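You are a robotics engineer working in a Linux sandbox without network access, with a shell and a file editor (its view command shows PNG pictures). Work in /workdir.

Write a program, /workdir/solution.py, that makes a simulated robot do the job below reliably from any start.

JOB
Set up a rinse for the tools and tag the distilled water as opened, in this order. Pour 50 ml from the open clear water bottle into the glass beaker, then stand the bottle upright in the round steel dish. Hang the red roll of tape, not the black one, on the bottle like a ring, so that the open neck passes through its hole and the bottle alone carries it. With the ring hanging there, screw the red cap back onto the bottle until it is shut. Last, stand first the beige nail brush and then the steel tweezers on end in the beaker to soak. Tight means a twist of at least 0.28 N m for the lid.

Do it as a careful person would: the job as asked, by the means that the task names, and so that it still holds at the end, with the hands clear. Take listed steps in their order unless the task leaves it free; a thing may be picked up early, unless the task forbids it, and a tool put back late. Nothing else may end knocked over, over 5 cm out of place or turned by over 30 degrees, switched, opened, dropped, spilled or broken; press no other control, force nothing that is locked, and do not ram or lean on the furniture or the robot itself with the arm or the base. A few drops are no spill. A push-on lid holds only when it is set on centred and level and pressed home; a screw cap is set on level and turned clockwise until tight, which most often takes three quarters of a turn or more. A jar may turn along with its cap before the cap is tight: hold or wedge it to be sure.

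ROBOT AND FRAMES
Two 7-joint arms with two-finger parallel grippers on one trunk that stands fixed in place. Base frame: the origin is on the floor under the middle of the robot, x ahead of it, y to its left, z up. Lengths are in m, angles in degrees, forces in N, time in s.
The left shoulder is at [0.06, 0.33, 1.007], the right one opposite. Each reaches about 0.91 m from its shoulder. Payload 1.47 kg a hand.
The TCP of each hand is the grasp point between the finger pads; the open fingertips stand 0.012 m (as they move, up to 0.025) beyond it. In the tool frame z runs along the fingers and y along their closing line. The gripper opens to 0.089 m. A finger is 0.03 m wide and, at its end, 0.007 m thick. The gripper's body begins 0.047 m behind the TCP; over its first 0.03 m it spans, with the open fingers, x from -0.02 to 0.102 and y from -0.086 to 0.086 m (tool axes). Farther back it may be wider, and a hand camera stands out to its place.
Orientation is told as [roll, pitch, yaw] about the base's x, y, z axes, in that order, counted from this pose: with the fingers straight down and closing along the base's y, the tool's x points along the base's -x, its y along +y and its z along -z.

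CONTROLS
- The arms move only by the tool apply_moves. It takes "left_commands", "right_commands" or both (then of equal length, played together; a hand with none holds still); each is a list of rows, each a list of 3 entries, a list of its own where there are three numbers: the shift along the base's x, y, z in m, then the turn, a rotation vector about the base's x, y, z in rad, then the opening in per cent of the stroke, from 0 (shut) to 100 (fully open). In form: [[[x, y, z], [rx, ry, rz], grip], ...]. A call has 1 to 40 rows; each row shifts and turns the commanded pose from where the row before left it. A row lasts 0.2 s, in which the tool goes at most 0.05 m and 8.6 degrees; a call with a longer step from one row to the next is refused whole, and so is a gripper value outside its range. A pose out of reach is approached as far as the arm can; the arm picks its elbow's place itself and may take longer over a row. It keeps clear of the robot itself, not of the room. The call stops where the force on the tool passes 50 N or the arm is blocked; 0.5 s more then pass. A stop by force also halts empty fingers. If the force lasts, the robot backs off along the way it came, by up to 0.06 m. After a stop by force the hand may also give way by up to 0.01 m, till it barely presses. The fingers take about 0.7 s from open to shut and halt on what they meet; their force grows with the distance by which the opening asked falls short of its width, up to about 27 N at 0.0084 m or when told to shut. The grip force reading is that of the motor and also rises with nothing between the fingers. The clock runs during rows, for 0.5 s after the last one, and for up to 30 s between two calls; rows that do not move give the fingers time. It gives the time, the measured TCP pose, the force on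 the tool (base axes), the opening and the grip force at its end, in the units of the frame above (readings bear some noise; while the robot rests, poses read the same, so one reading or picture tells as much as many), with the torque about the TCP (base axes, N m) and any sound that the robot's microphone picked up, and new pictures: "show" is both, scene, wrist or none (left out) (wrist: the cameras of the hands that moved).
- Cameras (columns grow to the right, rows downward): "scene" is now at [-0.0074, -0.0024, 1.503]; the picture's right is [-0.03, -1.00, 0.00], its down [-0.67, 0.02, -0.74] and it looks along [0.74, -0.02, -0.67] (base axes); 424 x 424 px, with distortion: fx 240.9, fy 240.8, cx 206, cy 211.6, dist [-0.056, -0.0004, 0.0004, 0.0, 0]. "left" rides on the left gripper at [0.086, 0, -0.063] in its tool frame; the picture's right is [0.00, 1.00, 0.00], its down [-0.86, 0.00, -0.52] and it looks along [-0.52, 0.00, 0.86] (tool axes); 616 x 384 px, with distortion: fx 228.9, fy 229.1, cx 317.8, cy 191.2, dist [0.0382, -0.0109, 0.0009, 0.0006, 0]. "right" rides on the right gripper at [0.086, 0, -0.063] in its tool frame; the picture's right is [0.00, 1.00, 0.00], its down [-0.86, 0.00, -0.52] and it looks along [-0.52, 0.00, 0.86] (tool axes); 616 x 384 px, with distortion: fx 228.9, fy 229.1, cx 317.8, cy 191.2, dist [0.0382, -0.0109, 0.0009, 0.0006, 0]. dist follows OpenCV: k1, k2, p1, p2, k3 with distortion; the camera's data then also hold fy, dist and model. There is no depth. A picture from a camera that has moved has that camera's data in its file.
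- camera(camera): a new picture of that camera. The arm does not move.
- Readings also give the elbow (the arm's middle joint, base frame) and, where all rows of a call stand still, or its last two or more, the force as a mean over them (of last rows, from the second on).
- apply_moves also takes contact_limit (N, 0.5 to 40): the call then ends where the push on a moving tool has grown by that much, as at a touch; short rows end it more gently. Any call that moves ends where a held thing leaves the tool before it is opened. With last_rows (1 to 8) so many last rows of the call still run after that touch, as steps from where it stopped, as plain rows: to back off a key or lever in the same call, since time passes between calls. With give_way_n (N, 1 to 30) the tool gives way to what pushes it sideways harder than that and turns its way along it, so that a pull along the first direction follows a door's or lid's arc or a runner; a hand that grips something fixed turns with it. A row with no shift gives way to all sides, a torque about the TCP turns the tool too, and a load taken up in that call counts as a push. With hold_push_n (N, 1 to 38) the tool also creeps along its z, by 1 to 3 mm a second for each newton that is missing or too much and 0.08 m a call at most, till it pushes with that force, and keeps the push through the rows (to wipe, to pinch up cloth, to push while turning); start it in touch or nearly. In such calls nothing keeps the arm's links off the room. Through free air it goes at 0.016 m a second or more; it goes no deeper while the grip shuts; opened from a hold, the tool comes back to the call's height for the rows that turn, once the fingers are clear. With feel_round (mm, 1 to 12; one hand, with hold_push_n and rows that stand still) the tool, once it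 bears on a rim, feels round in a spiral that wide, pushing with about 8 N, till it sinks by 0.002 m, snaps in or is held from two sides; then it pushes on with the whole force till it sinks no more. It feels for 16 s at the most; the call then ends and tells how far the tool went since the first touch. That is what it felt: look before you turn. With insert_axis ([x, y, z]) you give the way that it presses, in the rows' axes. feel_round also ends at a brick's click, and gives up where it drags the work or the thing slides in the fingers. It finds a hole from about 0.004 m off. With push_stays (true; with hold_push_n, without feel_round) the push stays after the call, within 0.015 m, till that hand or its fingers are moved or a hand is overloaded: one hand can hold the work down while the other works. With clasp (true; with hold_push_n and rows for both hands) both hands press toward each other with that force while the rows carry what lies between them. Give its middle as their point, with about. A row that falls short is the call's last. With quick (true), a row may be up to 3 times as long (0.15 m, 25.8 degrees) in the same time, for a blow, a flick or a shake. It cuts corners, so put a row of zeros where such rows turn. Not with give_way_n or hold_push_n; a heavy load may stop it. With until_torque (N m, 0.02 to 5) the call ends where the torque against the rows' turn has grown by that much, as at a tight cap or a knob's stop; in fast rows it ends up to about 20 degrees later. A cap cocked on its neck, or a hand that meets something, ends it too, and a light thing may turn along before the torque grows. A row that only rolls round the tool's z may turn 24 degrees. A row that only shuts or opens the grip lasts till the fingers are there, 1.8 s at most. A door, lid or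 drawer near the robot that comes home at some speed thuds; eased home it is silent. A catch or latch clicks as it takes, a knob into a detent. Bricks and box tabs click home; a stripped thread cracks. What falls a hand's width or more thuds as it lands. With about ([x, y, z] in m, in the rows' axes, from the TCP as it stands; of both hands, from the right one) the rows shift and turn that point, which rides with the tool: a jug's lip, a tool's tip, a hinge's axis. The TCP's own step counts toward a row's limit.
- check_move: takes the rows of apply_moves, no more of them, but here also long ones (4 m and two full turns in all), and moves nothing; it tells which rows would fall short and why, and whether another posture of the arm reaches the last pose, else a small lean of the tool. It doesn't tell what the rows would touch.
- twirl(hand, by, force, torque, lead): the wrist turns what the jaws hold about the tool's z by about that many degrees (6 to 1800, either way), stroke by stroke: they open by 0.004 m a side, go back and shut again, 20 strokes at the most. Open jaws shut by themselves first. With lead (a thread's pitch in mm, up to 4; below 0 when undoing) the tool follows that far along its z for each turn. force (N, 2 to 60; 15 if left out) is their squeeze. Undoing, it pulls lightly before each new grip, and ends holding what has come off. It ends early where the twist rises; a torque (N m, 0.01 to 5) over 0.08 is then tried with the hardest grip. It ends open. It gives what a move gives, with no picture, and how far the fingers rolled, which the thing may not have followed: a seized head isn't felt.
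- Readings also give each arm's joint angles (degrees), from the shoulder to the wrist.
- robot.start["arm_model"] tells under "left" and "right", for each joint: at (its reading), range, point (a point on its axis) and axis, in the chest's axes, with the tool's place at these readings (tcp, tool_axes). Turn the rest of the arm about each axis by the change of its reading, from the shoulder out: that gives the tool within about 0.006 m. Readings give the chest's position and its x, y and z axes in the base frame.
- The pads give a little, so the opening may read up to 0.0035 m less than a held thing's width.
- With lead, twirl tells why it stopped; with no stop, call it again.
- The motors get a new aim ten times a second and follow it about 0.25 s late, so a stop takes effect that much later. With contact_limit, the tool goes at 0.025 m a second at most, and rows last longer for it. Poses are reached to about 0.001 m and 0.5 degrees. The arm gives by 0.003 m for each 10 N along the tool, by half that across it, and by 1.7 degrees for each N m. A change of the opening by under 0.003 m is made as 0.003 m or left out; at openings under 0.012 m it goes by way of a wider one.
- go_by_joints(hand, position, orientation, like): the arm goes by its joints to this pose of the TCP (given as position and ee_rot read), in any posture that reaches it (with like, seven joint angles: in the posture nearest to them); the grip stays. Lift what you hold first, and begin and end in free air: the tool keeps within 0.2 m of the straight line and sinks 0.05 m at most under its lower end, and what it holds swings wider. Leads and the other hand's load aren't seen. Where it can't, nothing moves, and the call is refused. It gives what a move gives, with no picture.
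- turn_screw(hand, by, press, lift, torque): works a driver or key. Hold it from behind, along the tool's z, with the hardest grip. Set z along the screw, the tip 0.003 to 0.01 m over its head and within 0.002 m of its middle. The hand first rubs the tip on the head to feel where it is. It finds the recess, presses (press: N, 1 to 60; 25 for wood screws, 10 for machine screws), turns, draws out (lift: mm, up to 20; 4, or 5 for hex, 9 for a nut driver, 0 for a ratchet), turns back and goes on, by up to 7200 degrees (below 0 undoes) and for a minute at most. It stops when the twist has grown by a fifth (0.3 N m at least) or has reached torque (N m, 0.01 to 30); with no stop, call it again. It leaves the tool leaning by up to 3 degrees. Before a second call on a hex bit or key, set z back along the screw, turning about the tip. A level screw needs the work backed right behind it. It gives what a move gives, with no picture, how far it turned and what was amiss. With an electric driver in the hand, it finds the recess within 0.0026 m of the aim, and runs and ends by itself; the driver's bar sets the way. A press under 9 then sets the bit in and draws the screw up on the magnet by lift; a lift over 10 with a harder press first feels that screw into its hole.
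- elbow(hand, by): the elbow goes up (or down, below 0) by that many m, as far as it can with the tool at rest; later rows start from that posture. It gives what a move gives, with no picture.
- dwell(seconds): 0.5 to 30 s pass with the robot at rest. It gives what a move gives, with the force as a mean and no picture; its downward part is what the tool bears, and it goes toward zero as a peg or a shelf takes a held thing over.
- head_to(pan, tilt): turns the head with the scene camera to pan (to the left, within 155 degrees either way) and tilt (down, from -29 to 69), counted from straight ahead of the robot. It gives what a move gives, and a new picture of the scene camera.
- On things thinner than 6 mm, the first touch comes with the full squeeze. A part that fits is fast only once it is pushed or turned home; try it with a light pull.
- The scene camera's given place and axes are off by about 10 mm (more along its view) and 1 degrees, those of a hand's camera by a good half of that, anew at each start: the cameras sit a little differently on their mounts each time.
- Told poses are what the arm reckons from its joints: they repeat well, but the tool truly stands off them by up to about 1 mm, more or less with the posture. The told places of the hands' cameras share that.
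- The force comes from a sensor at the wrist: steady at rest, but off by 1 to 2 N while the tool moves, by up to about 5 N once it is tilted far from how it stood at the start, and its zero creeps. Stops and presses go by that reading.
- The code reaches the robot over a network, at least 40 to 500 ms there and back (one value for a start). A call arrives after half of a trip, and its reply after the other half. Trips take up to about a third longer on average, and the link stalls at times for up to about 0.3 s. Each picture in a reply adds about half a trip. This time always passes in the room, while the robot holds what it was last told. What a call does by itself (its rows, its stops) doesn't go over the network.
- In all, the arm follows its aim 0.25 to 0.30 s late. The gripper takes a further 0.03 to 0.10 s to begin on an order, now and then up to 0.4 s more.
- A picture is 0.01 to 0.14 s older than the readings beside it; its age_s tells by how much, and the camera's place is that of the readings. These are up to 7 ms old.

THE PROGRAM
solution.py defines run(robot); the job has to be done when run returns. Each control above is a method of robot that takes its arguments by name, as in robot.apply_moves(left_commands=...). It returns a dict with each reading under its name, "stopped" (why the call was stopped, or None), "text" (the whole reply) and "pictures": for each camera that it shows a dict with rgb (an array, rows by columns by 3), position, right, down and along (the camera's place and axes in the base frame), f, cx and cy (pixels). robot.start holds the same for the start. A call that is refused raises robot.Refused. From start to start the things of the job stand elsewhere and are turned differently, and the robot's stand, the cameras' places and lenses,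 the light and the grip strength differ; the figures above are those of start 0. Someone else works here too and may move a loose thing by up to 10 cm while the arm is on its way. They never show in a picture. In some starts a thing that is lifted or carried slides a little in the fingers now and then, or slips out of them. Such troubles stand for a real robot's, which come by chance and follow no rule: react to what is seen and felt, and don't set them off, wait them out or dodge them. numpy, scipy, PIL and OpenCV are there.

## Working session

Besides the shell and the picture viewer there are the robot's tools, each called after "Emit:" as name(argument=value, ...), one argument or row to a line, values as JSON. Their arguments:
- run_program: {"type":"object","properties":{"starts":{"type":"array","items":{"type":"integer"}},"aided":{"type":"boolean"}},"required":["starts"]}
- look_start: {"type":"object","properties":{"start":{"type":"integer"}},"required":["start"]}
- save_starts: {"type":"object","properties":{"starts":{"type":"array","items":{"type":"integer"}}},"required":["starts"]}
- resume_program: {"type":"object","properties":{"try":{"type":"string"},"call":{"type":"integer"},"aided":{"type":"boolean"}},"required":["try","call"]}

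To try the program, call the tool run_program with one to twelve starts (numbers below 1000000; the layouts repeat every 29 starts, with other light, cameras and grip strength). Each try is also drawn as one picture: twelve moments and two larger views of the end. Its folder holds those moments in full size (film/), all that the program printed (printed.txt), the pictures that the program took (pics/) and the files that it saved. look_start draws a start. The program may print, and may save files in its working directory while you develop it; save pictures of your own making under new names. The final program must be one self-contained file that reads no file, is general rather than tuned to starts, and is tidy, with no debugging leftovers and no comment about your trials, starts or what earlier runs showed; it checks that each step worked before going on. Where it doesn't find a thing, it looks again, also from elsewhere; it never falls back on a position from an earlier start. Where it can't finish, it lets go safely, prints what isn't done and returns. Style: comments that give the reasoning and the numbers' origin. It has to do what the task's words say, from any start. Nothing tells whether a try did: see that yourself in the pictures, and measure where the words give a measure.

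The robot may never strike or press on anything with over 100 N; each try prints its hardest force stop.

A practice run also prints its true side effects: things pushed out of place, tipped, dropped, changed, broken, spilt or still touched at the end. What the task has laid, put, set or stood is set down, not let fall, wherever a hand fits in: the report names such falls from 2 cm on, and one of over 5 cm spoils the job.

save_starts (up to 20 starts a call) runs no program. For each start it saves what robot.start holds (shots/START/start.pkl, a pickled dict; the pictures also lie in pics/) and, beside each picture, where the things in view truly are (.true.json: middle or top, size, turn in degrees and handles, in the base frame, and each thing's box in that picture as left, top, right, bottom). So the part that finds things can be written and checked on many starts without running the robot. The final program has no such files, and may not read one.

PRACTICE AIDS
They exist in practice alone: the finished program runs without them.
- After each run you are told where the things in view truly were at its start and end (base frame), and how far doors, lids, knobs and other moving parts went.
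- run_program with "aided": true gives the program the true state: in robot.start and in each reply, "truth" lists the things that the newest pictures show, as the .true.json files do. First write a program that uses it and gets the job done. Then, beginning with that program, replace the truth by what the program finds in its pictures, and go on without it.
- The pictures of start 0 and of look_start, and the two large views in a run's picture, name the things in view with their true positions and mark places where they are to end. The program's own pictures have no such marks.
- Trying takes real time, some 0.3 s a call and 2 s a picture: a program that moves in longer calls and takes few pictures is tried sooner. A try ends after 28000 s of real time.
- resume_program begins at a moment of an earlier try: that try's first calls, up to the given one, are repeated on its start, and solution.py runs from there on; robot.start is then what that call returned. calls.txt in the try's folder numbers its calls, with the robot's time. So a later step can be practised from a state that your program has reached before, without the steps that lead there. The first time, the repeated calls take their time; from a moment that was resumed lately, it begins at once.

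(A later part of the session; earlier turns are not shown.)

```bash
cd /workdir; cat src/c_find.py
```

```text
# ------------------------------------------------------------------------------ finding things
# A thing is found in two steps. Its cues are correlated with a map of the bench, made from all
# views at the cue's height; then its outlines are fitted to the edges in each picture.

def ramp(value, low, high):
    return np.clip((value - low) / (high - low), 0, 1)


# Against the bench's colour, red things have a redness near 0.5, the label's stripe -0.5 and the
# brush 0.13. Steel has a yellowness near -0.1, the brush 0.12 and the floor over 0.2.
def red(view):
    return ramp(view.redness, 0.2, 0.35)


def dark_red(view):
    """The inside of the cap."""
    level = view.colour[..., 0]
    return red(view) * ramp(-level / (cv2.dilate(level, np.ones((15, 15))) + 0.05), -0.7, -0.55)


def thin_red(view):
    return cv2.dilate(ramp(view.redness, 0.1, 0.22), np.ones((3, 3)))


def thin_teal(view):
    return cv2.dilate(ramp(-view.redness, 0.11, 0.2), np.ones((3, 3)))


def steel(view):
    return ramp(-view.yellowness, 0.03, 0.07) * ramp(-abs(view.redness), -0.16, -0.11)


def beige(view):
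    return (ramp(view.redness, 0.04, 0.08) * ramp(-view.redness, -0.28, -0.21)
            * ramp(view.redness - view.yellowness, -0.1, -0.05))


def bristly(view):
    return ramp(cv2.blur(view.thin_dark, (5, 5)), 0.025, 0.06)


def smooth_beige(view):
    return beige(view) * (1 - bristly(view))


def streak(view):
    return ramp(view.thin_dark, 0.05, 0.25)


def bare(view):
    tint = np.maximum(abs(view.redness), abs(view.yellowness))
    return ramp(-tint, -0.06, -0.035) * ramp(view.grey, 0.35, 0.5) * (1 - streak(view))


def ring(inner, outer):
    return lambda u, v: (np.hypot(u, v) >= inner) & (np.hypot(u, v) <= outer)


def slab(length, width, aside=0.0):
    return lambda u, v: (abs(u) <= length / 2) & (abs(v - aside) <= width / 2)


def border(length, width, thickness):
    return lambda u, v: (slab(length + 2 * thickness, width + 2 * thickness)(u, v)
                         & ~slab(length, width)(u, v))


def cylinder(radius, low, top):
    return np.vstack([circle(radius, low), circle(radius, top)])


def rounded(length, width, radius, z):
    arc = circle(radius, z, 20) @ turn(UP, 9)
    return arc + np.sign(arc) * [length / 2 - radius, width / 2 - radius, 0]


@dataclass(eq=False)
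class Outline:
    """The silhouette of a convex body, as an edge or as a line in one of a View's images."""
    body: np.ndarray
    image: str
    contrast: float          # the least that counts; below 0 where the image rises outward
    search: callable = edge_offsets
    tolerance: float = 0.0012
    hidden_by: np.ndarray = None    # another convex body; the part that it overlaps is left out
    steepest: float = 90.0          # degrees over the thing's own level from which it still shows


@dataclass(eq=False)
class Kind:
    name: str
    least: tuple             # the cue score and the outline support that it must reach
    cues: list               # (feature, height, a region that has it, a region that has not)
    outlines: list
    columns: list            # what it fills when it stands: (place along its x, radius, height)
    spheres: list = ()       # what it fills when it is carried
    shades: list = ()        # for want of outlines: how dark and how wide it may show along its x
    long: bool = False       # whether it has a heading, along its x
    lopsided: bool = False   # whether its cues differ between its left and its right
    steep: int = 1           # 1 if it shows best from above, -1 if aslant
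    leftmost: float = 1.0    # the y beyond which the hand that needs it could not take it

    @property
    def radius(self):
        return max(abs(x) + radius for x, radius, _ in self.columns)

    @property
    def body(self):
        return self.outlines[0].body


def red_body(radius, low, top, **more):
    return Outline(cylinder(radius, low, top), 'red_level', 0.05, **more)


# The red outlines show up to 1 mm inside the true size, as the sides shade off toward them.
BOTTLE = Kind(
    'bottle', (0.17, 0.5),
    [(thin_red, COLLAR_TOP - 0.001, ring(0.014, 0.018), ring(0.026, 0.032)),
     (thin_teal, LABEL_TOP - 0.002, ring(0.035, 0.040), ring(0.054, 0.060))],
    [red_body(COLLAR_R, COLLAR_LOW, COLLAR_TOP, hidden_by=cylinder(0.0155, COLLAR_TOP + 0.002, BOTTLE_H)),
     # The label's top edge has its teal inside on the far half, and outside on the near half.
     # From above, the bottle's shoulder refracts it out of sight.
     *(Outline(circle(LABEL_R, LABEL_TOP, 60), 'red_level', side * 0.02, steepest=62,
               hidden_by=cylinder(LABEL_R, LABEL_TOP + side * 0.005, LABEL_TOP + side * 0.03))
       for side in (-1, 1))],
    [(0, BOTTLE_R, 0.18), (0, TAPE_R, 0.225), (0, CAP_R, BOTTLE_H + 0.006)],
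    [[0, 0, h, BOTTLE_R] for h in (0.04, 0.07, 0.1, 0.13, SHOULDER_H)]
    + [[0, 0, 0.195, 0.023], [0, 0, 0.226, 0.018]] + [[*p, 0.01] for p in circle(0.029, 0.01, 8)], steep=-1)
BEAKER = Kind(
    'beaker', (0.25, 0.65),
    [(streak, BEAKER_H, ring(0.033, 0.036), ring(0.026, 0.030)),
     (streak, BEAKER_H, ring(0.033, 0.036), ring(0.040, 0.044))],
    [Outline(np.vstack([circle(0.0348, BEAKER_H), circle(0.0344, 0.093), [0.0384, 0, 0.094]]),
             'grey', 0.15, line_offsets, tolerance=0.0025)],                     # rim and spout
    [(0, BEAKER_R + 0.003, BEAKER_H)])
DISH = Kind(
    'dish', (0.3, 0.55),
    [(steel, DISH_H - 0.01, ring(0, 0.064), ring(0.082, 0.095))],
    [Outline(circle(DISH_R, DISH_H, 60), 'warm_level', -0.03)],
    [(0, DISH_R, DISH_H)])
TAPE = Kind(
    'red tape', (0.2, 0.55),
    [(red, TAPE_H, ring(0.023, 0.029), ring(0, 0.015)),
     (red, TAPE_H, ring(0.023, 0.029), ring(0.046, 0.052))],
    [red_body(0.0306, 0.0005, TAPE_H), Outline(circle(TAPE_CORE_R, TAPE_H), 'red_level', -0.05)],
    [(0, TAPE_R, TAPE_H)],
    [[*p, 0.011] for p in circle(0.022, TAPE_H / 2, 8)])
CAP = Kind(
    'cap', (0.35, 0.55),
    [(red, CAP_H, ring(0, 0.015), ring(0.023, 0.029))],
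    [Outline(np.vstack([circle(0.017), circle(0.0161, 0.0208), circle(0.0151, CAP_H)]), 'red_level', 0.05)],
    [(0, CAP_R, CAP_H)],
    [[0, 0, CAP_H / 2, 0.019]])
NAIL_BRUSH = Kind(
    'nail brush', (0.22, 0.65),
    [(beige, 0.03, slab(0.088, 0.030), border(0.105, 0.048, 0.008)),
     (smooth_beige, 0.03, slab(0.07, 0.016), border(0.105, 0.048, 0.008))],
    [Outline(np.vstack([rounded(0.0942, 0.0354, 0.0126, z) for z in (0.017, 0.031)]
                       + [rounded(0.09, 0.0312, 0.0105, BRUSH[2])]), 'red_level', 0.02)],
    [(x, 0.02, BRUSH[2]) for x in (-0.03, -0.01, 0.01, 0.03)],
    [[x, 0, BRUSH[2] / 2, 0.021] for x in (-0.03, -0.01, 0.01, 0.03)], long=True)
STEEL_TWEEZERS = Kind(                                       # their x points to the tips
    'tweezers', (0.4, 0.68),
    [(streak, 0.004, slab(0.1, 0.007), border(0.14, 0.02, 0.006)),
     (bare, 0.004, slab(0.1, 0.008, 0.015), slab(0.1, 0.005)),
     (bare, 0.004, slab(0.1, 0.008, -0.015), slab(0.1, 0.005))],
    [],
    [(x, 0.008, TWEEZERS[2]) for x in np.linspace(-0.055, 0.055, 8)],
    [[x, 0, TWEEZERS[2] / 2, 0.007] for x in np.linspace(-0.054, 0.054, 7)],
    [([0.26, 0.43, 0.44, 0.33, 0.11], [3.8, 4.4, 5.1, 5.8, 6.4])], long=True, leftmost=0.25)
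KINDS = (BOTTLE, BEAKER, DISH, TAPE, CAP, NAIL_BRUSH, STEEL_TWEEZERS)


def turned_over(kind, axes, height, cues, **more):
    """How a thing looks when it lies turned about its middle, with that at this height."""
    frame = pose(height * UP, axes) @ pose(-kind.columns[0][2] / 2 * UP)
    return replace(kind, cues=cues, outlines=[replace(kind.outlines[0], body=apply(frame, kind.body))], **more)


# After a fall the brush may lie on its back, or on its side: leaning on its bristles, or square.
# Either way it fills the same room and can be taken as it is. The round things have to be set up.
BRUSH_ON_BACK = turned_over(NAIL_BRUSH, turn(X, 180), BRUSH[2] / 2,
                            [(beige, 0.014, slab(0.088, 0.030), border(0.105, 0.048, 0.008)),
                             (bristly, 0.025, slab(0.07, 0.016), border(0.125, 0.07, 0.008))])
BRUSH_ON_SIDE = [turned_over(NAIL_BRUSH, turn(X, roll), BRUSH[2] / 2,
                             [(beige, 0.03, slab(0.086, 0.014, -0.006), border(0.105, 0.056, 0.008)),
                              (bristly, 0.022, slab(0.074, 0.012, 0.012), slab(0.08, 0.01, -0.007))],
                             lopsided=True) for roll in (77, 90)]
TAPE_ON_EDGE = turned_over(TAPE, turn(Y, 90), TAPE_R,
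                           [(red, TAPE_R, slab(0.016, 0.056), border(0.04, 0.08, 0.008))], long=True)
CAP_ON_SIDE = turned_over(CAP, turn(Y, 90), 0.0165,
                          [(red, CAP_R, slab(0.02, 0.03), border(0.034, 0.046, 0.006))], long=True)
CAP_ON_HEAD = turned_over(CAP, turn(Y, 180), CAP_H / 2,
                          CAP.cues + [(dark_red, CAP_H, ring(0, 0.013), ring(0.023, 0.029))], least=(0.25, 0.55))
FALLEN_TWEEZERS = replace(STEEL_TWEEZERS, shades=STEEL_TWEEZERS.shades         # on edge, or else flat
                          + [([0.26, 0.29, 0.34, 0.36, 0.21], [4.5, 6, 6.1, 4.9, 3.6])])
GUISES = {NAIL_BRUSH: (NAIL_BRUSH, BRUSH_ON_BACK, *BRUSH_ON_SIDE), STEEL_TWEEZERS: (FALLEN_TWEEZERS,),
          TAPE: (TAPE, TAPE_ON_EDGE), CAP: (CAP, CAP_ON_SIDE, CAP_ON_HEAD)}

CELL = 0.002
MOVED = 0.015                                                # three times what a slanting view may be off
REACH = np.array([[0.36, -0.76], [0.88, 0.76]])              # the area in which the hands can work


def bench_map(views, feature, height, area):
    """A feature on a level plane, averaged over the views, and where it was seen at all."""
    columns, rows = np.ceil((area[1] - area[0]) / CELL).astype(int)
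    cells = np.array([[CELL, 0, area[0, 0]], [0, CELL, area[0, 1]], [0, 0, height], [0, 0, 1]])
    grid = np.stack([*np.meshgrid(np.arange(columns), np.arange(rows)),
                     np.ones((rows, columns))], -1).astype(np.float32)
    total, weights = np.zeros((2, rows, columns), np.float32)
    for view in views:
        warp = view.lens @ inverse(view.camera)[:3] @ cells
        value, clear = (cv2.warpPerspective(image, warp, (columns, rows),
                                            flags=cv2.INTER_LINEAR | cv2.WARP_INVERSE_MAP)
                        for image in (feature(view), view.clear))
        depth = grid @ warp[2].astype(np.float32)
        weight = clear * (depth > 0.02) / np.maximum(depth, 0.1) ** 2     # near views are sharper
        total += value * weight
        weights += weight
    return total / (weights + 1e-6), (weights > 0.5).astype(np.float32)


def candidates(kind, views, area, floor=BENCH, count=3):
    """The poses within the area at which the kind's cues fit best, with their scores."""
    area = np.minimum(area, [1, kind.leftmost]) + [[-0.1], [0.1]]
    maps = {cue[:2]: None for cue in kind.cues}
    for feature, height in maps:
        value, seen = bench_map(views, feature, floor + height, area)
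        maps[feature, height] = value / np.maximum(cv2.blur(seen, (15, 15)), 0.6)
    x, y = np.meshgrid(*[np.arange(-48, 49) * CELL] * 2)
    headings, scores = np.arange(0, 360 if kind.lopsided else 180, 6) if kind.long else [0], []
    for angle in headings:
        c, s, _ = heading(angle)
        score = 1.0
        for feature, height, *regions in kind.cues:
            has, lacks = (region(c * x + s * y, c * y - s * x) for region in regions)
            kernel = (has / has.sum() - lacks / lacks.sum()).astype(np.float32)
            rim = min(np.argmax(kernel.any(0)), np.argmax(kernel.any(1)),
                      np.argmax(kernel.any(0)[::-1]), np.argmax(kernel.any(1)[::-1]))
            contrast = cv2.filter2D(maps[feature, height], -1, kernel[rim:97 - rim, rim:97 - rim])
            score = score * np.maximum(contrast[50:-50, 50:-50], 0)
        scores.append(score)
    best, which = np.max(scores, 0) ** (1 / len(kind.cues)), np.argmax(scores, 0)
    found = []
    for _ in range(count):
        row, column = np.unravel_index(np.argmax(best), best.shape)
        place = area[0] + 0.1 + CELL * np.array([column, row])
        found.append((best[row, column], pose([*place, floor], turn(UP, headings[which[row, column]]))))
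        cv2.circle(best, (int(column), int(row)), 20, -1, -1)
    return found


def silhouette(view, body):
    """Points along the outline that a convex body shows, their pixels and outward normals."""
    # The outline is taken in a camera turned toward the body, as part of it may be out of view.
    eye = view.camera[:3, 3]
    local = (body - eye) @ axes_from(body.mean(0) - eye, view.camera[:3, 0])
    flat = view.lens[0, 0] * local[:, :2] / np.maximum(local[:, 2:], 0.005)
    a = cv2.convexHull(flat.astype(np.float32), returnPoints=False)[:, 0]
    b = np.roll(a, -1)
    lengths = np.linalg.norm(flat[b] - flat[a], axis=1)
    ends = np.cumsum(lengths)
    marks = np.linspace(0, ends[-1], int(np.clip(ends[-1] / 3, 24, 100)), endpoint=False)
    side = np.searchsorted(ends, marks, 'right')
    edges = body[b[side]] - body[a[side]]
    points = body[b[side]] - ((ends[side] - marks) / lengths[side])[:, None] * edges
    pixels = view.project(points)
    return points, pixels, unit(view.project(points + 0.01 * edges) - pixels)[:, ::-1] * [1, -1]


def sight(view, outline, place, slack):
    """Look for an outline in a picture, up to `slack` from where it should be.

    Returns its visible points, the pixels found for them, their normals times the trust in each,
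    and three amounts of outline: that found in its place, that visible, and the least worth trusting.
    """
    points, pixels, normals = silhouette(view, apply(place, outline.body))
    depth = apply(inverse(view.camera), points)[:, 2]
    visible = (depth > 0.02) & (np.min([sample(view.clear, pixels + d * normals)[:, 0]
                                        for d in (-2, 2)], 0) > 0.99)
    if outline.hidden_by is not None:
        hull = cv2.convexHull(view.project(apply(place, outline.hidden_by)).astype(np.float32))
        visible &= [cv2.pointPolygonTest(hull, tuple(p), False) < 0 for p in pixels]
    toward_camera = unit(apply(inverse(place), view.camera[:3, 3]) - outline.body.mean(0))
    if not visible.any() or toward_camera[2] > heading(outline.steepest)[1]:
        return None
    whole, points, pixels, normals = len(points), points[visible], pixels[visible], normals[visible]
    scale = view.lens[0, 0] / depth[visible]                             # px to the metre
    reach = round(np.clip(max(slack, outline.tolerance, 0.002) * scale.mean(), 2.5, 25) * 2) / 2
    image = np.sign(outline.contrast, dtype=np.float32) * getattr(view, outline.image)
    offsets, strength = outline.search(image, pixels, normals, reach, scale)
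    found = strength > abs(outline.contrast)
    trust = found / np.sqrt(1 + (offsets / (0.35 * reach)) ** 2)
    hits = found & (abs(offsets) < np.maximum(1.5, outline.tolerance * scale))
    return (points, pixels + offsets[:, None] * normals, normals * trust[:, None],
            scale.mean() * np.array([hits.sum(), len(hits), min(0.3 * whole, 13)]))


def fit(kind, views, guess, spread, about=None, slack=0.006):
    """Fit a thing's outlines to the pictures, starting up to `slack` off.

    `spread` is how far the pose may differ from the guess (shifts, then turns in rad) in the
    frame `about`. Returns the pose and the share of the visible outline that was found on it.
    """
    about = guess if about is None else about
    x = np.zeros(6)

    def changed(x):
        return about @ nudge(x) @ inverse(about) @ guess

    for share in (1, 0.6, 0.3, 0.15, 0):
        now = changed(x)
        sightings = [(view, *seen) for view in views for outline in kind.outlines
                     for seen in [sight(view, outline, now, slack * share)] if seen]
        if not sightings:
            return guess, 0.0
        x = gauss_newton(lambda x: np.concatenate(
            [((view.project(apply(changed(x) @ inverse(now), points)) - target) * normals).sum(1)
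             for view, points, target, normals, _ in sightings]), x, np.maximum(spread, 1e-6))
    hits, shown, least = np.array([seen[-1] for seen in sightings]).T
    return changed(x), hits.sum() / max(shown.sum(), least.max())


def match_tweezers(kind, views, guess):
    """Place the tweezers by their shade, as their thin shiny arms have no outline to rely on.

    They show as a dark spindle that begins abruptly at the closed end and fades toward the tips.
    Returns the pose and a support: the tweezers correlate with that spindle by 0.95 or more,
    other thin dark things by 0.92 at the most.
    """
    u, v = np.meshgrid(np.arange(-100, 101), np.arange(-40, 41))         # mm along and across
    points = apply(guess, np.stack([u, v, np.full(u.shape, 4)], -1) / 1000)
    total, weights = np.zeros((2, *u.shape), np.float32)
    for view in views:
        pixels = view.project(points)
        shade = cv2.GaussianBlur(sample(view.shade, pixels), (0, 0), 1)
        around = cv2.morphologyEx(shade, cv2.MORPH_CLOSE, np.ones((25, 1)))
        on_wood = ramp(around / max(np.median(around[30:-30]), 0.05), 0.6, 0.8)   # not beyond its edge
        weight = (cv2.erode(sample(view.clear, pixels), np.ones((5, 5)))
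                  / np.linalg.norm(view.camera[:3, 3] - guess[:3, 3]) ** 4)
        total += weight * on_wood * np.clip((around - shade) / (abs(around) + 0.05), 0, 0.7)
        weights += weight
    u, v, found = u[20:-20, 25:-25], v[20:-20, 25:-25], []
    stations = [-56, -28, 0, 28, 56]
    for (darkness, width), angle in product(kind.shades, [*range(-10, 11), *range(170, 191)]):
        c, s, _ = heading(angle)
        along, across = c * u + s * v, c * v - s * u
        spindle = (np.interp(along, [-65, *stations, 64], [0, *darkness, 0])
                   * np.exp(-0.5 * (across / np.interp(along, stations, width)) ** 2)).astype(np.float32)
        likeness = cv2.matchTemplate(total / (weights + 1e-6), spindle, cv2.TM_CCOEFF_NORMED)
        _, best, _, (column, row) = cv2.minMaxLoc(likeness)
        found.append((best, angle, (column - 25) / 1000, (row - 20) / 1000))
    best, angle, x, y = max(found)
    return guess @ pose([x, y, 0], turn(UP, angle)), ramp(best, 0.8, 1)


def refine(kind, views, guess):
    """Fit a thing that rests on a level surface, at the height of the guess."""
    if kind.shades:
        return match_tweezers(kind, views, guess)
    place, support = fit(kind, views, guess, np.array([0.01, 0.01, 0, 0, 0, 0.1 * kind.long]))
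    if kind is BEAKER and support > 0.2:         # its spout may point any way, and matters no further
        place, support = max((fit(kind, views, pose(guess[:3, 3], turn(UP, angle)),
                                  np.array([0.01, 0.01, 0, 0, 0, 0.1])) for angle in range(0, 360, 30)),
                             key=lambda fitted: fitted[1])
        place = pose(place[:3, 3])
    return place, support


def finds(kind, views, area, floor=BENCH):
    """The places at which both a kind's cues and its outlines are there, each with its merit."""
    for score, guess in candidates(kind, views, area, floor):
        if score > kind.least[0]:
            place, support = refine(kind, views, guess)
            if support > kind.least[1]:
                yield score * support, place


def find(kind, views, area, floor=BENCH, doubt=1):
    """Where the thing stands, or None. With `doubt`, its merit has to be so many times the least."""
    merit, place = max(finds(kind, views, area, floor), key=lambda found: found[0], default=(0, None))
    return place if merit > doubt * np.prod(kind.least) else None


def track(kind, views, before, doubt=1):
    """Where a thing is that was last seen at `before`, or None."""
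    place, support = refine(kind, views, before)
    if apart(place, before) > MOVED:             # an outline alone may have slid along the line of sight
        support = 0
    if support >= kind.least[1]:
        return place
    # Someone may move a thing by up to 10 cm. If it is nowhere else, a poor view of it will do.
    elsewhere = find(kind, views, before[:2, 3] + [[-0.13], [0.13]], before[2, 3], doubt)
    return place if elsewhere is None and support >= 0.7 * kind.least[1] else elsewhere


def bench_area(views):
    """The corners of the bench's front part, where there is bare wood and so room for things."""
    wood = bench_map(views, bare, BENCH, REACH)[0] > 0.5
    front = np.argmax(wood.mean(0) > 0.3)
    rows = np.nonzero(wood[:, front + 10:front + 100].mean(1) > 0.3)[0]
    low = REACH[0] + CELL * np.array([front, rows[0]])
    return np.array([low, [min(low[0] + 0.36, REACH[1, 0]), REACH[0, 1] + CELL * rows[-1]]])
```

```bash
cd /workdir; cat src/e_hand.py
```

```text
# ----------------------------------------------------------------------------------- the hands

LEVER = 0.155                # from the wrist's sensor to the TCP


def rows_through(poses, opening, step=0.04, degrees=7.5):
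    """Rows for straight moves through the poses. Each move begins and ends at half speed."""
    rows = []
    for a, b in zip(poses, poses[1:]):
        shift, spin = difference(a, b)
        count = int(np.ceil(max(np.linalg.norm(shift) / step,
                                np.degrees(np.linalg.norm(spin)) / degrees, 1e-6)))
        shares = np.r_[0.5, np.ones(count - 1), 0.5] / count if count > 1 else [1.0]
        rows += [[(share * shift).tolist(), (share * spin).tolist(), opening / STROKE * 100]
                 for share in shares]
    return rows


class Hand:
    """One arm with its gripper and its camera, and what it holds."""

    def __init__(self, cell, name):
        self.cell, self.name = cell, name
        self.arm, self.eye = Arm(cell.readings, name), Eye()
        self.opening = STROKE    # as last asked for
        self.holds = None        # the kind of thing that it carries
        self.grasp = None        # that thing's pose in tool axes
        self.way_out = []        # the poses that lead back from close work into free air

    def read(self, key):
        return np.array(self.cell.readings[f'{self.name}_{key}'])

    @property
    def tool(self):
        return pose(self.read('position'), from_angles(self.read('ee_rot')))

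    @property
    def width(self):
        return float(self.read('gripper_width'))

    @property
    def posture(self):
        return np.radians(self.read('joint angles'))

    @property
    def thing(self):
        return self.tool @ self.grasp

    @property
    def load(self):
        return placed(self.grasp, np.array(self.holds.spheres)) if self.holds else NO_SPHERES

    @property
    def spheres(self):
        """All of the arm, without its load."""
        return np.vstack([placed(self.tool, np.vstack([PALM, finger_spheres(self.width)])),
                          self.arm.links(self.posture)])

    def carrying(self, place):
        """The tool's pose that puts the held thing in this place."""
        return place @ inverse(self.grasp)

    def leg(self, tool, near=()):
        return Leg(tool, self.width if self.holds else self.opening, self.load, near)

    def upright(self, axis, azimuth):
        """Axes for the held thing: upright, and turned to give a tool axis this bearing."""
        return turn(UP, azimuth - bearing(inverse(self.grasp)[:3, axis]))

    def command(self, control, **arguments):
        """Call a control that moves the arm, and see that the load is still there afterwards."""
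        reply = self.cell.call(control, **arguments)
        grip = GRIPS.get(self.holds)
        if grip and self.width < max(0.4 * grip.width, grip.width - 2 * grip.tolerance):
            self.cell.slipped(self)
        return reply

    def play(self, rows, **options):
        """Play rows, 40 to a call. Returns why they were stopped, or None."""
        for first in range(0, len(rows), 40):
            reply = self.command('apply_moves', **{f'{self.name}_commands': rows[first:first + 40]},
                                 **options)
            if reply['stopped']:
                return reply['stopped']
        return None

    def move(self, *poses, opening=None, **pace):
        """Move in straight lines through free air."""
        if opening is not None:
            self.opening = opening
        poses = poses or [self.tool]
        stopped = self.play(rows_through([self.tool, *poses], self.opening, **pace))
        shift, spin = difference(self.tool, poses[-1])
        if stopped or np.linalg.norm(shift) > 0.008 or np.linalg.norm(spin) > 0.06:
            raise Trouble(f'the {self.name} hand did not get there: {stopped or "out of reach"}')

    def touch(self, target, force=2, step=0.002):
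        """Move toward a pose until something pushes back. Returns how far short that was."""
        way = unit(difference(self.tool, target)[0])
        self.play(rows_through([self.tool, target], self.opening, step), contact_limit=force)
        return difference(self.tool, target)[0] @ way

    def can_reach(self, poses):
        rows = rows_through([self.tool, *poses], self.opening, step=9, degrees=360)
        try:
            reply = self.cell.call('check_move', **{f'{self.name}_commands': rows})
        except Refusal:
            return False
        return f'{self.name} hand would fall short' not in reply

    def seize(self, kind):
        """Shut the fingers, and make sure by their width that they have the thing."""
        self.move(opening=0)
        if abs(self.width - GRIPS[kind].width) > GRIPS[kind].tolerance:
            found = self.width
            self.move(opening=GRIPS[kind].opening)
            raise Trouble(f'the fingers shut to {found * 1000:.0f} mm, not on the {kind.name}')

    def release(self, opening):
        self.holds = None
        self.move(opening=opening)

    def back_out(self):
        poses, self.way_out = self.way_out, []
        if poses:
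            self.move(*poses, step=0.025, degrees=5)

    def view(self, reply):
        return View(reply['pictures'][self.name], self.eye, self.tool, self.width)

    def look(self):
        """Take a picture, and see in it how the load now lies in the fingers."""
        view = self.view(self.cell.call('camera', camera=self.name))
        if self.holds and self.holds.outlines:
            # Between two flat pads a thing can only slide, and turn about their closing line. A
            # turn can look much like a slide, and of the bottle too little shows to fit it anew
            # each time: so the simpler guess wins unless another fits clearly better.
            guise = self.cell.guise(self.holds)
            fits = [(fit(looks, [view], self.thing, np.array([slide, slide / 5, slide, 0, pitch, 0]),
                         self.tool @ pose(0.012 * UP), slack=0.008), bonus)
                    for looks in (BRUSH_ON_SIDE if guise in BRUSH_ON_SIDE else [guise])
                    for slide, pitch, bonus in ((0, 0, 0.35 * (self.holds is BOTTLE)),
                                                (0.005, 0, 0.2), (0.005, 0.1, 0))]
            (place, support), _ = max(fits, key=lambda f: f[0][1] + f[1])
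            if support > 0.4:
                self.grasp = inverse(self.tool) @ place
        return view

    def weight(self):
        """The load of a level tool in N, good to some 0.05 N.

        It is taken from the torque about the wrist's sensor, as the force's zero jumps three times
        as much whenever the arm moves.
        """
        weights = []
        for _ in range(4):
            self.command('dwell', seconds=0.5)
            along = self.tool[:3, 2]
            torque = self.read('torque') + np.cross(LEVER * along, self.read('ft_force'))
            weights.append(torque @ np.cross(UP, along) / LEVER)
        return np.mean(weights)


@dataclass
class Grip:
    """How a kind of thing is taken."""
    opening: float           # of the fingers on their way to it
    width: float             # what they read once shut on it: its size less the pads' give
    tolerance: float
    stages: tuple            # where the hand stops to look: (back along the tool, up)
    lift: float = 0.055      # enough to clear the clutter


GRIPS = {BOTTLE: Grip(STROKE, 0.0704, 0.005, ((0.11, 0.13), (0.09, 0.04), (0.06, 0)), 0.12),
         TAPE: Grip(STROKE, 0.061, 0.004, ((0.13, 0), (0.035, 0))),
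         CAP: Grip(0.06, 0.0346, 0.003, ((0.13, 0), (0.035, 0))),
         NAIL_BRUSH: Grip(0.06, 0.036, 0.003, ((0.09, 0.06), (0.04, 0.01))),
         STEEL_TWEEZERS: Grip(0.03, 0.006, 0.0045, ((0.07, 0.05), (0.02, 0.01)))}   # on edge or flat
GRASP_H = 0.14               # on the bottle, high enough for the camera to see its collar


def side_grasps(height, best):
    return [(abs(azimuth - best) / 100, pose(height * UP, axes_from(heading(azimuth), UP)))
            for azimuth in range(-30, 91, 10)]


def top_grasps(kind, clearance):
    height = tip_reach(GRIPS[kind].width) + clearance
    return [(0, pose(height * UP, from_angles([0, 0, yaw]))) for yaw in range(0, 360, 15)]


def end_grasp(kind, length, end, tilt, camera, depth, clearance):
    """A grasp on one end of a lying tool, tilted so that the hand stays out of the beaker.

    The fingertips reach `depth` along the tool. With camera = 1 the camera faces its free end.
    """
    inward, (cos, sin, _) = -end * X, heading(tilt)
    axes = axes_from(cos * inward - sin * UP, camera * (sin * inward + cos * UP))
    corners = np.array([[x, 0, tip_reach(GRIPS[kind].width)] for x in (-0.015, 0.015)]) @ axes.T
    return pose((depth - length / 2 - (corners @ inward).max()) * inward
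                + (clearance - corners[:, 2].min()) * UP, axes)


def tipping_grasps(kind, guise):
    """Grasps from which the hand can swing 85 degrees over a round thing, and tip it away from itself.

    Over the bench it can lean by 57 degrees with its camera above it, and by 28 with the camera below.
    The fingertips end 3 mm short of the side that is going to be down.
    """
    reach, _, top = guise.body.max(0)
    return [(0, pose(axes=turn(UP, yaw))
             @ end_grasp(kind, 0, -1, tilt, camera, reach - 0.003, max(top / 2 - 0.02, 0.003)))
            for yaw in range(0, 360, 180 if guise.long else 30) for tilt, camera in ((33, 1), (62, -1))]


def rough_grasps(kind, guise):
    """Grasps from all sides, good enough to carry a thing a short way."""
    if kind is BOTTLE:
        return side_grasps(GRASP_H, 30)
    if kind.long:
        frames = [pose(x * X, turn(X, roll)) for x in (-0.03, 0, 0.025) for roll in (0, -20, 20)]
    else:
        frames = [pose(axes=turn(UP, yaw)) for yaw in range(0, 180, 180 if guise.long else 20)]
    clearances, grasps = (0.001,) if kind is STEEL_TWEEZERS else (0.002, TWEEZERS[2] + 0.004), []
    for frame, tilt, camera, clearance in product(frames, range(50, 131, 20), (1, -1), clearances):
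        tool = frame @ end_grasp(kind, 0, 1, tilt, camera, 0.012, 0)
        tips = placed(tool, finger_spheres(GRIPS[kind].opening))
        grasps.append((lean(frame) / 20 + abs(tilt - 90) / 100 + 30 * clearance,
                       shifted(tool, max(clearance - 0.002 - (tips[:, 2] - tips[:, 3]).min(), clearance) * UP)))
    return grasps


# ------------------------------------------------------------------- the robot at its workbench

# Four views for each hand (TCP; roll, pitch, yaw). They overlap, and they differ in all three
# angles, which the calibration needs; the fingertips stay 6 cm over the bottle.
SURVEY = {'left': [([0.54, 0.42, 1.07], [0, 0, 50]), ([0.56, 0.34, 1.10], [-18, 25, 30]),
                   ([0.58, 0.20, 1.08], [22, 0, 15]), ([0.52, 0.14, 1.10], [0, 0, 0])],
          'right': [([0.52, -0.08, 1.10], [0, 0, 5]), ([0.58, -0.16, 1.08], [-22, 0, -10]),
                    ([0.55, -0.34, 1.07], [0, 0, -45]), ([0.56, -0.30, 1.10], [18, 25, -25])]}


class Cell:
    """Both hands, and where the things were last seen."""

    def __init__(self, robot):
        self.robot, self.readings = robot, dict(robot.start)
        self.hands = self.left, self.right = [Hand(self, name) for name in HANDS]
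        self.places = {}         # of the things that stand on their own
        self.lost = {}           # where a missing thing was last
        self.guises = {}         # how those look that were found again
        self.delivered = set()   # the things that have been let go of where they belong
        self.area, self.overview = REACH, []

    def call(self, control, **arguments):
        try:
            reply = getattr(self.robot, control)(**arguments)
        except self.robot.Refused as refusal:
            raise Refusal(f'{control} was refused: {refusal}') from refusal
        self.readings.update(reply)
        return reply

    def other(self, hand):
        return self.right if hand is self.left else self.left

    def guise(self, kind):
        return self.guises.get(kind, kind)

    def lose(self, kind, place):
        self.places.pop(kind, None)
        self.lost[kind] = place[:3, 3]

    def slipped(self, hand):
        """Note where a hand's load has gone, and end the step."""
        kind, place, hand.holds = hand.holds, hand.thing, None
        if kind is BOTTLE and lean(place) < 15:
            # It has slid straight down. Fingers that have caught its neck lower it to the bench.
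            self.places[kind] = pose([*place[:2, 3], BENCH])
            if hand.width > MOUTH_R:
                hand.touch(at_height(hand.tool, BENCH + SHOULDER_H), step=0.004)
            hand.way_out = [backed(hand.tool, 0.1, 0.03)]
        else:
            self.lose(kind, place)
        raise Trouble(f'the {kind.name} slipped out of the fingers')

    # Moving

    def planner(self, hand):
        columns = {kind: np.array([[*apply(place, x * X)[:2], radius, place[2, 3] + height]
                                   for x, radius, height in kind.columns])
                   for kind, place in self.places.items()}
        other = self.other(hand)
        return Planner(hand.arm, np.vstack([other.spheres, placed(other.tool, other.load)]),
                       columns, self.area[0], NO_SPHERES if hand.holds is BOTTLE else hand.load)

    def go(self, hand, options, purpose):
        """Move to the first pose of the best option that can be carried through; return it."""
        hand.back_out()
        planner = self.planner(hand)
        rated = planner.shortlist(options)
        for swings in range(1 if hand.holds is BOTTLE else 5):
            ways = sorted(planner.by_rows(hand.tool, hand.posture, rated), key=lambda way: way.cost)
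            way = next((way for way in ways[:12]
                        if hand.can_reach(way.via + [leg.tool for leg in way.option.legs])), None)
            # An open bottle is never swung, and nothing else is while the rows do well enough.
            if hand.holds is not BOTTLE and (not way or way.cost > rated[0][0] + 1.3 + 2 * swings):
                better = sorted((other for other in planner.by_joints(hand.tool, hand.posture, rated)
                                 if not way or other.cost < way.cost), key=lambda way: way.cost)
                if any(self.swing(hand, planner, other.posture) for other in better[:12]):
                    continue
            if way:
                entry, pace = way.option.legs[0], dict(step=0.03, degrees=6) if hand.holds else {}
                hand.move(*way.via, entry.tool, opening=0 if hand.holds else entry.width, **pace)
                return way.option
        raise NoWay(f'the {hand.name} hand has no free way {purpose}')

    def swing(self, hand, planner, posture):
        """Change the arm's posture, up in free air. Returns whether there was a route to try."""
        leg = hand.leg(planner.gate(hand.tool))
        poses, gap = planner.path(hand.tool, [leg])
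        (cost,), (start,) = planner.follow([poses], hand.posture[None], planner.link_gap(hand.posture))
        rises = np.isfinite(cost + tightness(gap, planner.hand_gap(poses[:1], leg)[0]))
        route = planner.joint_route(start if rises else hand.posture, posture, leg)
        if route is None:
            return False
        if rises and len(poses) > 2:
            hand.move(leg.tool)
        for q in route:
            tool = hand.arm.forward(q[None])[0][0]
            try:
                reply = hand.command('go_by_joints', hand=hand.name, position=tool[:3, 3].tolist(),
                                     orientation=to_angles(tool[:3, :3]).tolist(),
                                     like=np.degrees(q).tolist())
            except Refusal:
                break
            if reply['stopped']:
                raise Trouble(f'the {hand.name} arm was stopped: {reply["stopped"]}')
        return True

    def park(self, hand):
        """Take a hand up and out to its own side, where it is in nobody's way."""
        side = 1 if hand is self.left else -1
        if hand.tool[1, 3] * side > 0.4 and hand.tool[2, 3] > 1.05 and not hand.way_out:
            return
        options = [Option([hand.leg(pose([x, side * y, z], axes))])
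                   for x, y, z in ((0.46, 0.48, 1.12), (0.56, 0.44, 1.1))
                   for axes in [turn(UP, side * a) @ hand.tool[:3, :3] for a in (-30, 0, 30, 60)]
                   + [from_angles([0, 0, side * a]) for a in (0, 50) if hand.holds is not BOTTLE]]
        self.go(hand, options, 'to its side')

    # Seeing

    def survey(self):
        """Look the bench over, calibrate the cameras on it, and find what can be found."""
        views = [hand.view(self.readings) for hand in self.hands]
        for stop in range(4):
            rows = [rows_through([hand.tool, pose(position, from_angles(angles))], STROKE)
                    for hand in self.hands for position, angles in [SURVEY[hand.name][stop]]]
            length = max(map(len, rows)) + 2                   # two still rows, for sharp pictures
            left, right = (r + [[[0, 0, 0], [0, 0, 0], 100]] * (length - len(r)) for r in rows)
            reply = self.call('apply_moves', left_commands=left, right_commands=right, show='wrist')
            views += [hand.view(reply) for hand in self.hands]
        if calibrate(views) < 200:
            raise Trouble('the pictures share too few points to calibrate the cameras')
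        learn_wood(views)
        self.overview = views[2:]
        self.area = bench_area(self.overview)
        for kind in KINDS:
            place = find(kind, [self.clear_view(view, kind) for view in self.overview], self.area)
            if place is not None:
                self.places[kind] = place

    def clear_view(self, view, kind=None):
        """The view without the loads, the other arm and, if another kind is sought, the bottle.

        Its red collar could pass for the cap, and its water's edge for the beaker's rim.
        """
        bodies = [placed(hand.tool, hand.load) for hand in self.hands if hand.holds]
        if view not in self.overview:
            bodies += [sphere[None] for hand in self.hands if hand.eye is not view.eye
                       for sphere in hand.spheres]
        if kind not in (None, BOTTLE) and BOTTLE in self.places:
            bodies.append(placed(self.places[BOTTLE], np.array([[0, 0, 0.04, BOTTLE_R], [0, 0, 0.215, 0.036]])))
        return view.without(bodies)

    def watch(self, hand, point, distances=(0.28, 0.36, 0.45, 0.55), steep=1.0):
        """Bring a hand's camera to face a point, and look. `steep` favours views from above."""
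        planner, options = self.planner(hand), []
        for yaw, pitch, distance in product(range(0, 360, 30), (-14, 5, 25), distances):
            axes = from_angles([0, pitch, yaw])          # the camera then looks 45 to 84 degrees down
            along = axes @ [-0.52, 0, 0.86]
            eye = point - distance * along
            options.append(Option([Leg(pose(eye - axes @ [0.086, 0, -0.063], axes), STROKE)],
                                  4 * distance + steep * (1 + along[2]) + planner.blindness(eye, point)))
        self.go(hand, options, 'to look')
        return hand.look()

    def where(self, kind):
        """A thing's place. If it is not known, look for it from one place after another."""
        if kind in self.places:
            return self.places[kind]
        (front, right), (_, left) = self.area
        spots = [np.array([front + 0.15, y, BENCH]) for y in np.linspace(right + 0.12, left - 0.12, 6)]
        if kind in self.lost:
            last = np.r_[self.lost[kind][:2], BENCH]
            spots = [last] + sorted(spots, key=lambda spot: np.linalg.norm(spot - last))
        views, found = [], []
        for spot in spots:
            free = [hand for hand in self.hands if not hand.holds]
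            hand = min(free, key=lambda hand: np.linalg.norm(hand.arm.points[0] - spot))
            try:
                self.park(self.other(hand))
                # Until the bottle is found, the hand has to stay above wherever it may be.
                high = BOTTLE not in self.places and self.right.holds is not BOTTLE
                view = self.watch(hand, spot, (0.5, 0.6) if high else (0.34, 0.42, 0.5, 0.6),
                                  4 * kind.steep)
            except Trouble:
                continue
            views.append(self.clear_view(view, kind))
            floor = BENCH + DISH_FLOOR * (kind is BOTTLE and kind in self.delivered)
            found += [(merit / np.prod(guise.least), place, guise) for guise in GUISES.get(kind, [kind])
                      for merit, place in finds(guise, views[-2:], self.area, floor)]
            if any(clearness > 1.7 for clearness, _, _ in found):      # a doubtful one may be bettered
                break
        if not found:
            raise Trouble(f'found no {kind.name} anywhere')
        _, self.places[kind], self.guises[kind] = max(found, key=lambda f: f[0])
        return self.places[kind]

    def confirm(self, kind, view, trust=1.0):
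        """Bring a thing's place up to date; if it is far off, the plan that led here is void.

        `trust` is the view's share in the new place. A slanting view may be 5 mm off, and a glimpse
        of a short piece of the outline can tell only that the thing is still there.
        """
        before, guise = self.places[kind], self.guise(kind)
        place = track(guise, [self.clear_view(view, kind)], before)
        if place is None:
            self.lose(kind, before)
            raise Trouble(f'lost sight of the {kind.name}')
        if guise.long and guise.outlines and not guise.lopsided and place[:3, 0] @ before[:3, 0] < 0:
            place = place @ pose(axes=turn(UP, 180))                       # its ends look alike
        if apart(place, before) > MOVED or (guise.long and place[:3, 0] @ before[:3, 0] < 0.98):
            self.places[kind] = place
            raise Trouble(f'the {kind.name} had been moved')
        self.places[kind] = shifted(place, (1 - trust) * difference(place, before)[0])
        return self.places[kind]

    def glance(self, view):
        """Notice if a tall thing near the hand has been moved, before the hand can hit it.

        The view was not chosen to show it, so only a clear sighting counts.
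        """
        for kind in (BOTTLE, BEAKER, DISH):
            if kind in self.places and apart(self.places[kind], view.tool) < 0.35:
                before = self.places[kind]
                place = track(kind, [self.clear_view(view, kind)], before, doubt=2)
                if place is not None and apart(place, before) > MOVED:
                    self.places[kind] = place
                    raise Trouble(f'the {kind.name} had been moved')

    def verify(self, kind, hand, place, seen, failure, from_here=True):
        """Look at a thing that has been let go of: from where the hand is, then from above."""
        if from_here and seen(hand.look()):
            return
        for distances in ((0.2, 0.26), (0.32, 0.4)):
            if seen(self.watch(hand, place[:3, 3], distances, 10 * kind.steep)):
                return
        self.delivered.discard(kind)
        self.lose(kind, place)
        raise Trouble(failure)

    # Taking things

    def reach_for(self, hand, kind, *how):
        """Close in on a thing. If it is hemmed in, first set it down somewhere with more room."""
        try:
            self.close_in(hand, kind, *how)
        except NoWay:
            self.close_in(hand, kind, rough_grasps(kind, self.guise(kind)))
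            self.lift(hand, kind)
            self.put_down(hand)
            self.close_in(hand, kind, *how)

    def close_in(self, hand, kind, grasps, then=lambda tool: []):
        """Put the open fingers round a thing, looking on the way.

        `grasps` are (cost, the tool's pose in the thing's axes); `then` gives legs that have to be
        possible afterwards.
        """
        place, grip = self.where(kind), GRIPS[kind]
        self.park(self.other(hand))
        corner = place[:2, 3] - 0.1
        wood = bench_map(self.overview, bare, BENCH, np.array([corner, corner + 0.2]))[0]
        options = []
        for cost, grasp in grasps:
            tool = place @ grasp
            tips = placed(tool, finger_spheres(grip.opening))
            tips = tips[tips[:, 2] < BENCH + CLUTTER]
            if len(tips):                         # the fingertips should come down on bare wood
                cost += 0.5 * (1 - sample(wood, (tips[:, :2] - corner) / CELL).mean())
            legs = [Leg(backed(tool, *stage), grip.opening, near=(kind,))
                    for stage in (*grip.stages, (0, 0))]
            legs[0].near = ()
            options.append(Option(legs + then(tool), cost, grasp))
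        grasp = self.go(hand, options, f'to the {kind.name}').note
        hand.way_out = [hand.tool]
        for stage in (*grip.stages[1:], None):
            view = hand.look()
            tool = self.confirm(kind, view) @ grasp
            self.glance(view)
            if stage:
                hand.move(backed(tool, *stage), step=0.03)
        if hand.touch(tool, force=4, step=0.005) > 0.004:
            raise Trouble(f'the fingers met something on their way to the {kind.name}')

    def lift(self, hand, kind):
        """Take the thing that lies between the fingers, and raise it."""
        hand.seize(kind)
        hand.holds, hand.grasp = kind, inverse(hand.tool) @ self.places.pop(kind)
        hand.way_out = [shifted(hand.tool, GRIPS[kind].lift * UP)]
        hand.back_out()
        hand.look()

    def take(self, hand, kind, grasps):
        if hand.holds is not kind:
            self.reach_for(hand, kind, grasps)
            self.lift(hand, kind)

    def set_upright(self, hand, kind):
        """A round thing that has toppled is tipped over until it stands.

        On its side the cap does not show which end is which. If it comes to lie on its head, two
        more turns the same way set it up.
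        """
        onward = np.zeros(3)
        for _ in range(5):
            if hand.holds is not kind:
                self.where(kind)
            if self.guise(kind) is kind:
                return
            onward = self.tip(hand, kind, onward * self.guise(kind).long)
        raise Trouble(f'the {kind.name} could not be set upright')

    def tip(self, hand, kind, onward):
        """Set a thing down again on its next side, not tipping it against `onward`. Returns which way."""
        guise = self.guise(kind)
        if hand.holds is not kind:
            self.take(hand, kind, [(cost, grasp) for cost, grasp in tipping_grasps(kind, guise)
                                   if (self.places[kind] @ grasp)[:3, 2] @ onward >= 0])
        tipped = turn(unit(np.cross(UP, inverse(hand.grasp)[:3, 2])), 85)      # gravity does the rest
        body = guise.body @ tipped.T
        self.put_down(hand, pose([*-body[:, :2].mean(0), -body[:, 2].min()], tipped))
        self.lose(kind, self.places[kind])
        return -hand.tool[:3, 2] * [1, 1, 0]

    def free_spots(self, hand):
        """The best places for a hand's load: bare wood, away from the other things, and near."""
        wood = cv2.blur(bench_map(self.overview, bare, BENCH, self.area)[0], (5, 5)) > 0.5
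        room = cv2.distanceTransform(np.pad(wood, 1).astype(np.uint8), cv2.DIST_L2, 5) * CELL
        spots = []
        for row, column in 15 * np.argwhere(room[::15, ::15] > 0.6 * hand.holds.radius):
            spot = pose([*(self.area[0] + CELL * np.array([column, row])), BENCH])
            # The hand that takes it up again needs room too; it comes from a little to the right.
            wrist = shifted(spot, -0.15 * heading(bearing(spot[:3, 3] - hand.arm.points[0]) + 25))
            gap = min((apart(point, place) - kind.radius for kind, place in self.places.items()
                       for point in ([spot, wrist] if kind in (BOTTLE, BEAKER) else [spot])), default=1)
            cramped = max(hand.holds.radius + 0.02 - room[row, column], 0)
            far = max(apart(spot, pose(hand.arm.points[0])) - 0.55, 0)
            spots.append((50 * cramped + 10 * (max(0.2 - gap, 0) + far) + 2 * apart(spot, hand.tool), spot))
        return sorted(spots, key=lambda spot: spot[0])[:12]

    def put_down(self, hand, lying=np.eye(4)):
        """Set the load down on the bench; a long thing so that its closed end faces the arm."""
        kind, grip, options = hand.holds, GRIPS[hand.holds], []
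        with suppress(NoWay):
            self.park(self.other(hand))
        for cost, spot in self.free_spots(hand):
            outward = bearing(spot[:3, 3] - hand.arm.points[0])
            for yaw in ((-25, 0, 25, 180) if kind.long else range(0, 360, 30)):
                tool, again = (hand.carrying(spot @ pose(axes=turn(UP, outward + yaw)) @ how)
                               for how in (lying, np.eye(4)))
                legs = [hand.leg(shifted(tool, grip.lift * UP)), hand.leg(tool, (kind,))]
                legs += [Leg(backed(p, *grip.stages[0]), grip.opening, near=(kind,)) for p in (tool, again)]
                options.append(Option(legs, cost + 2 * (kind is STEEL_TWEEZERS and yaw == 180), tool))
        tool = self.go(hand, options, f'to put the {kind.name} down').note
        hand.way_out = [hand.tool]
        hand.move(shifted(tool, 0.04 * UP), step=0.025)
        if hand.touch(shifted(tool, -0.008 * UP), step=0.004) > 0.022:
            raise Trouble(f'the {kind.name} met something on its way down')
        self.places[kind] = at_height(hand.thing, BENCH)
        hand.way_out = [backed(hand.tool, *grip.stages[0])]
        hand.release(grip.opening)
        hand.back_out()
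```

```bash
cd /workdir; cat dev/t116.py dev/t117.py; cat dev/e_tip.py
```

```text
from rp import *
# all guises on the pictures of toppled things, and on upright ones
def best(kind,v,p):
    o=[]
    for g in GUISES[kind]:
        f=[(m/np.prod(g.least),pl) for m,pl in finds(g,[v],p[:2,3]+[[-.1],[.1]])]
        o.append(max(f,key=lambda x:x[0]) if f else (0,None))
    return o
for d in sys.argv[1:]:
    R=Run(d); W=whos(R)
    for kind in (CAP,TAPE,STEEL_TWEEZERS):
        rows=[]
        for i in R.looks():
            t=R.truth(i,kind)
            if not t or t['centre'][2]>.785 or (kind.long and t['tilt']!=90): continue
            v=R.view(i); p=pose([*t['centre'][:2],BENCH],turn(UP,t['yaw'])); c=v.camera[:3,3]-p[:3,3]; px=v.project(np.array(t['centre']))
            if np.linalg.norm(c)>.5 or np.linalg.norm(c)<.19 or not(20<px[0]<596 and 20<px[1]<364) or v.clear[int(px[1]),int(px[0])]<1: continue
            o=best(kind,v,p); k=int(np.argmax([x[0] for x in o])); want={0:0,90:1,180:2}.get(round(t['tilt']/90)*90)*(not kind.long); pl=o[k][1]
            e='' if pl is None else f' e{1000*apart(pl,p):.0f}'+(f' h{(bearing(pl[:3,0])-t["yaw"]+180)%360-180:.0f}' if GUISES[kind][k].long else '')
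            rows.append(f"{i}:t{t['tilt']} el{np.degrees(np.arcsin(unit(c)[2])):.0f} "+'/'.join(f'{x[0]:.1f}' for x in o)+e+(' WRONG' if k!=want and pl is not None else ''))
        print(d[-3:],kind.name,' | '.join(rows))
from t89 import *
# brightness of the cap's top (or inside) against the wood around it, in steep views
S=[]
for d in sorted(glob.glob('/workdir/runs/0*')):
    if not os.path.exists(d+'/calls.pkl') or not os.path.exists(d+'/cal.pkl') and d.split('/')[-1]<'020': continue
    try: R=Run(d); log=open(d+'/log.txt').read()
    except Exception as e: continue
    m=re.findall(r'fit cap (?:0\.[7-9]\d|1.00) at \((.*?),(.*?),',log)
    if not m: continue
    p=pose([float(m[0][0])/1000,float(m[0][1])/1000,BENCH]); W=whos(R)
    end=min([i for i in W if ('screw_cap' in W[i] or 'tip/tip' in W[i]) and 'seize' in W[i]]+[999]); items=[(i,h,p,0) for i in range(1,5) for h in HANDS]+[(i,None,p,0) for i in R.looks() if i<end]
    if '026_' in d: items+=[(i,None,pose([*t['centre'][:2],BENCH]),1) for i in R.looks() for t in [R.truth(i,CAP)] if t and t['tilt']==180]
    for i,h,p,head in items:
        c=np.array(R.calls[i][2]['pictures'][h or R.calls[i][1]['camera']]['position'])-p[:3,3]
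        if unit(c)[2]<.85 or not .18<np.linalg.norm(c)<.55: continue
        try: v=R.view(i,h)
        except AssertionError: break
        px=v.project(apply(p,circle(.03,CAP_H)))
        if apply(inverse(v.camera),p[:3,3])[2]<.1 or sample(v.clear,px).min()<1: continue
        pl,su=refine(CAP,[v],p)
        if su<.7: continue
        r=v.colour[...,0]; a=np.median(sample(r,v.project(apply(pl,np.vstack([circle(x,CAP_H) for x in (.004,.008,.011)]))))); w=np.median(sample(r,v.project(apply(pl,circle(.03,0)))))
        cue=candidates(replace(CAP,cues=CAP_ON_HEAD.cues[1:]),[v],pl[:2,3]+[[-.002],[.002]],count=1)[0][0]
        S.append((head,a/w,cue,d[-3:],i,np.linalg.norm(c),np.degrees(np.arcsin(unit(c)[2])),virt(v,pl,120,.04,.011),a))
pickle.dump(S,open('capdark.pkl','wb'))
U=sorted([s for s in S if not s[0]],key=lambda s:s[1]); H=sorted([s for s in S if s[0]],key=lambda s:-s[1]); print(len(U),len(H),np.percentile([s[1] for s in U],[0,5,25,50]))
out=[]
for s in U[:20]+H[:10]:
    im=s[7]; cv2.putText(im,f'{s[3]} {s[1]:.2f} c{s[2]:.2f}',(1,10),0,.35,(0,0,255)); cv2.putText(im,f'd{s[5]:.2f} el{s[6]:.0f} {s[8]:.2f}',(1,116),0,.35,(0,0,255)); out.append(im)
sheet(out,10)

# ---- experiment: lay things the wrong way up, picture them, and set them right
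def _experiment(rec):
    job = Job(rec); job.survey(); R, L = job.right, job.left
    def pictures(hand, kind, spot, aside=0.1):
        for dist, steep, off in (((0.34, 0.42), 4, aside), ((0.2, 0.26), 10, 0), ((0.25, 0.3), -3, 0)):
            try: job.watch(hand, spot + [0, off, 0], dist, steep)
            except Trouble as t: print('watch', t); continue
            c, yaw, tilt, n = rec.truth[kind.name]
            if n == rec.n: spot = np.r_[c[:2], BENCH]
        print(kind.name, 'lies', c, yaw, tilt, n == rec.n, 'call', rec.n)
        return c, yaw, tilt
    def name(kind): return [k for k, v in globals().items() if v is job.guise(kind)][0]
    def attempt(f, *a):
        for _ in range(3):
            try: return f(*a)
            except Trouble as t: print(f.__name__, t); job.recover(False)
    def tip(kind, onward):
        if not L.holds: job.where(kind)
        print('  seen as', name(kind)); return job.tip(L, kind, onward)
    def flat():
        job.take(R, STEEL_TWEEZERS, [(0, end_grasp(STEEL_TWEEZERS, TWEEZERS[0], -1, t, c, 0.021, 0.0005)) for t in (90, 70) for c in (1, -1)])
        spots = job.free_spots(R)[:5]
        job.go(R, [Option([R.leg(R.carrying(pose(s[:3, 3] + 0.045 * UP, turn(UP, yaw) @ turn(X, roll))), (STEEL_TWEEZERS,))], c) for c, s in spots for yaw in range(0, 360, 30) for roll in (-70, 70)], 'to drop')
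        p = R.thing; R.release(0.02); R.move(backed(R.tool, 0.06, 0.05)); job.lose(STEEL_TWEEZERS, p)
        pictures(R, STEEL_TWEEZERS, np.r_[p[:2, 3], BENCH]); pictures(R, STEEL_TWEEZERS, np.r_[p[:2, 3], BENCH] + [0.04, 0, 0], -0.1)
    attempt(flat)
    d = attempt(tip, CAP, np.zeros(3))
    if d is not None:
        pictures(L, CAP, np.r_[job.lost[CAP][:2], BENCH])
        d = attempt(tip, CAP, d)
    if d is not None:
        pictures(L, CAP, np.r_[job.lost[CAP][:2], BENCH]); attempt(job.where, CAP); print('  seen as', name(CAP))
    d = attempt(tip, TAPE, np.zeros(3))
    if d is not None:
        pictures(L, TAPE, np.r_[job.lost[TAPE][:2], BENCH]); attempt(job.set_upright, L, TAPE); print('  seen as', name(TAPE), rec.truth['red tape'])
_core_run = _experiment
```

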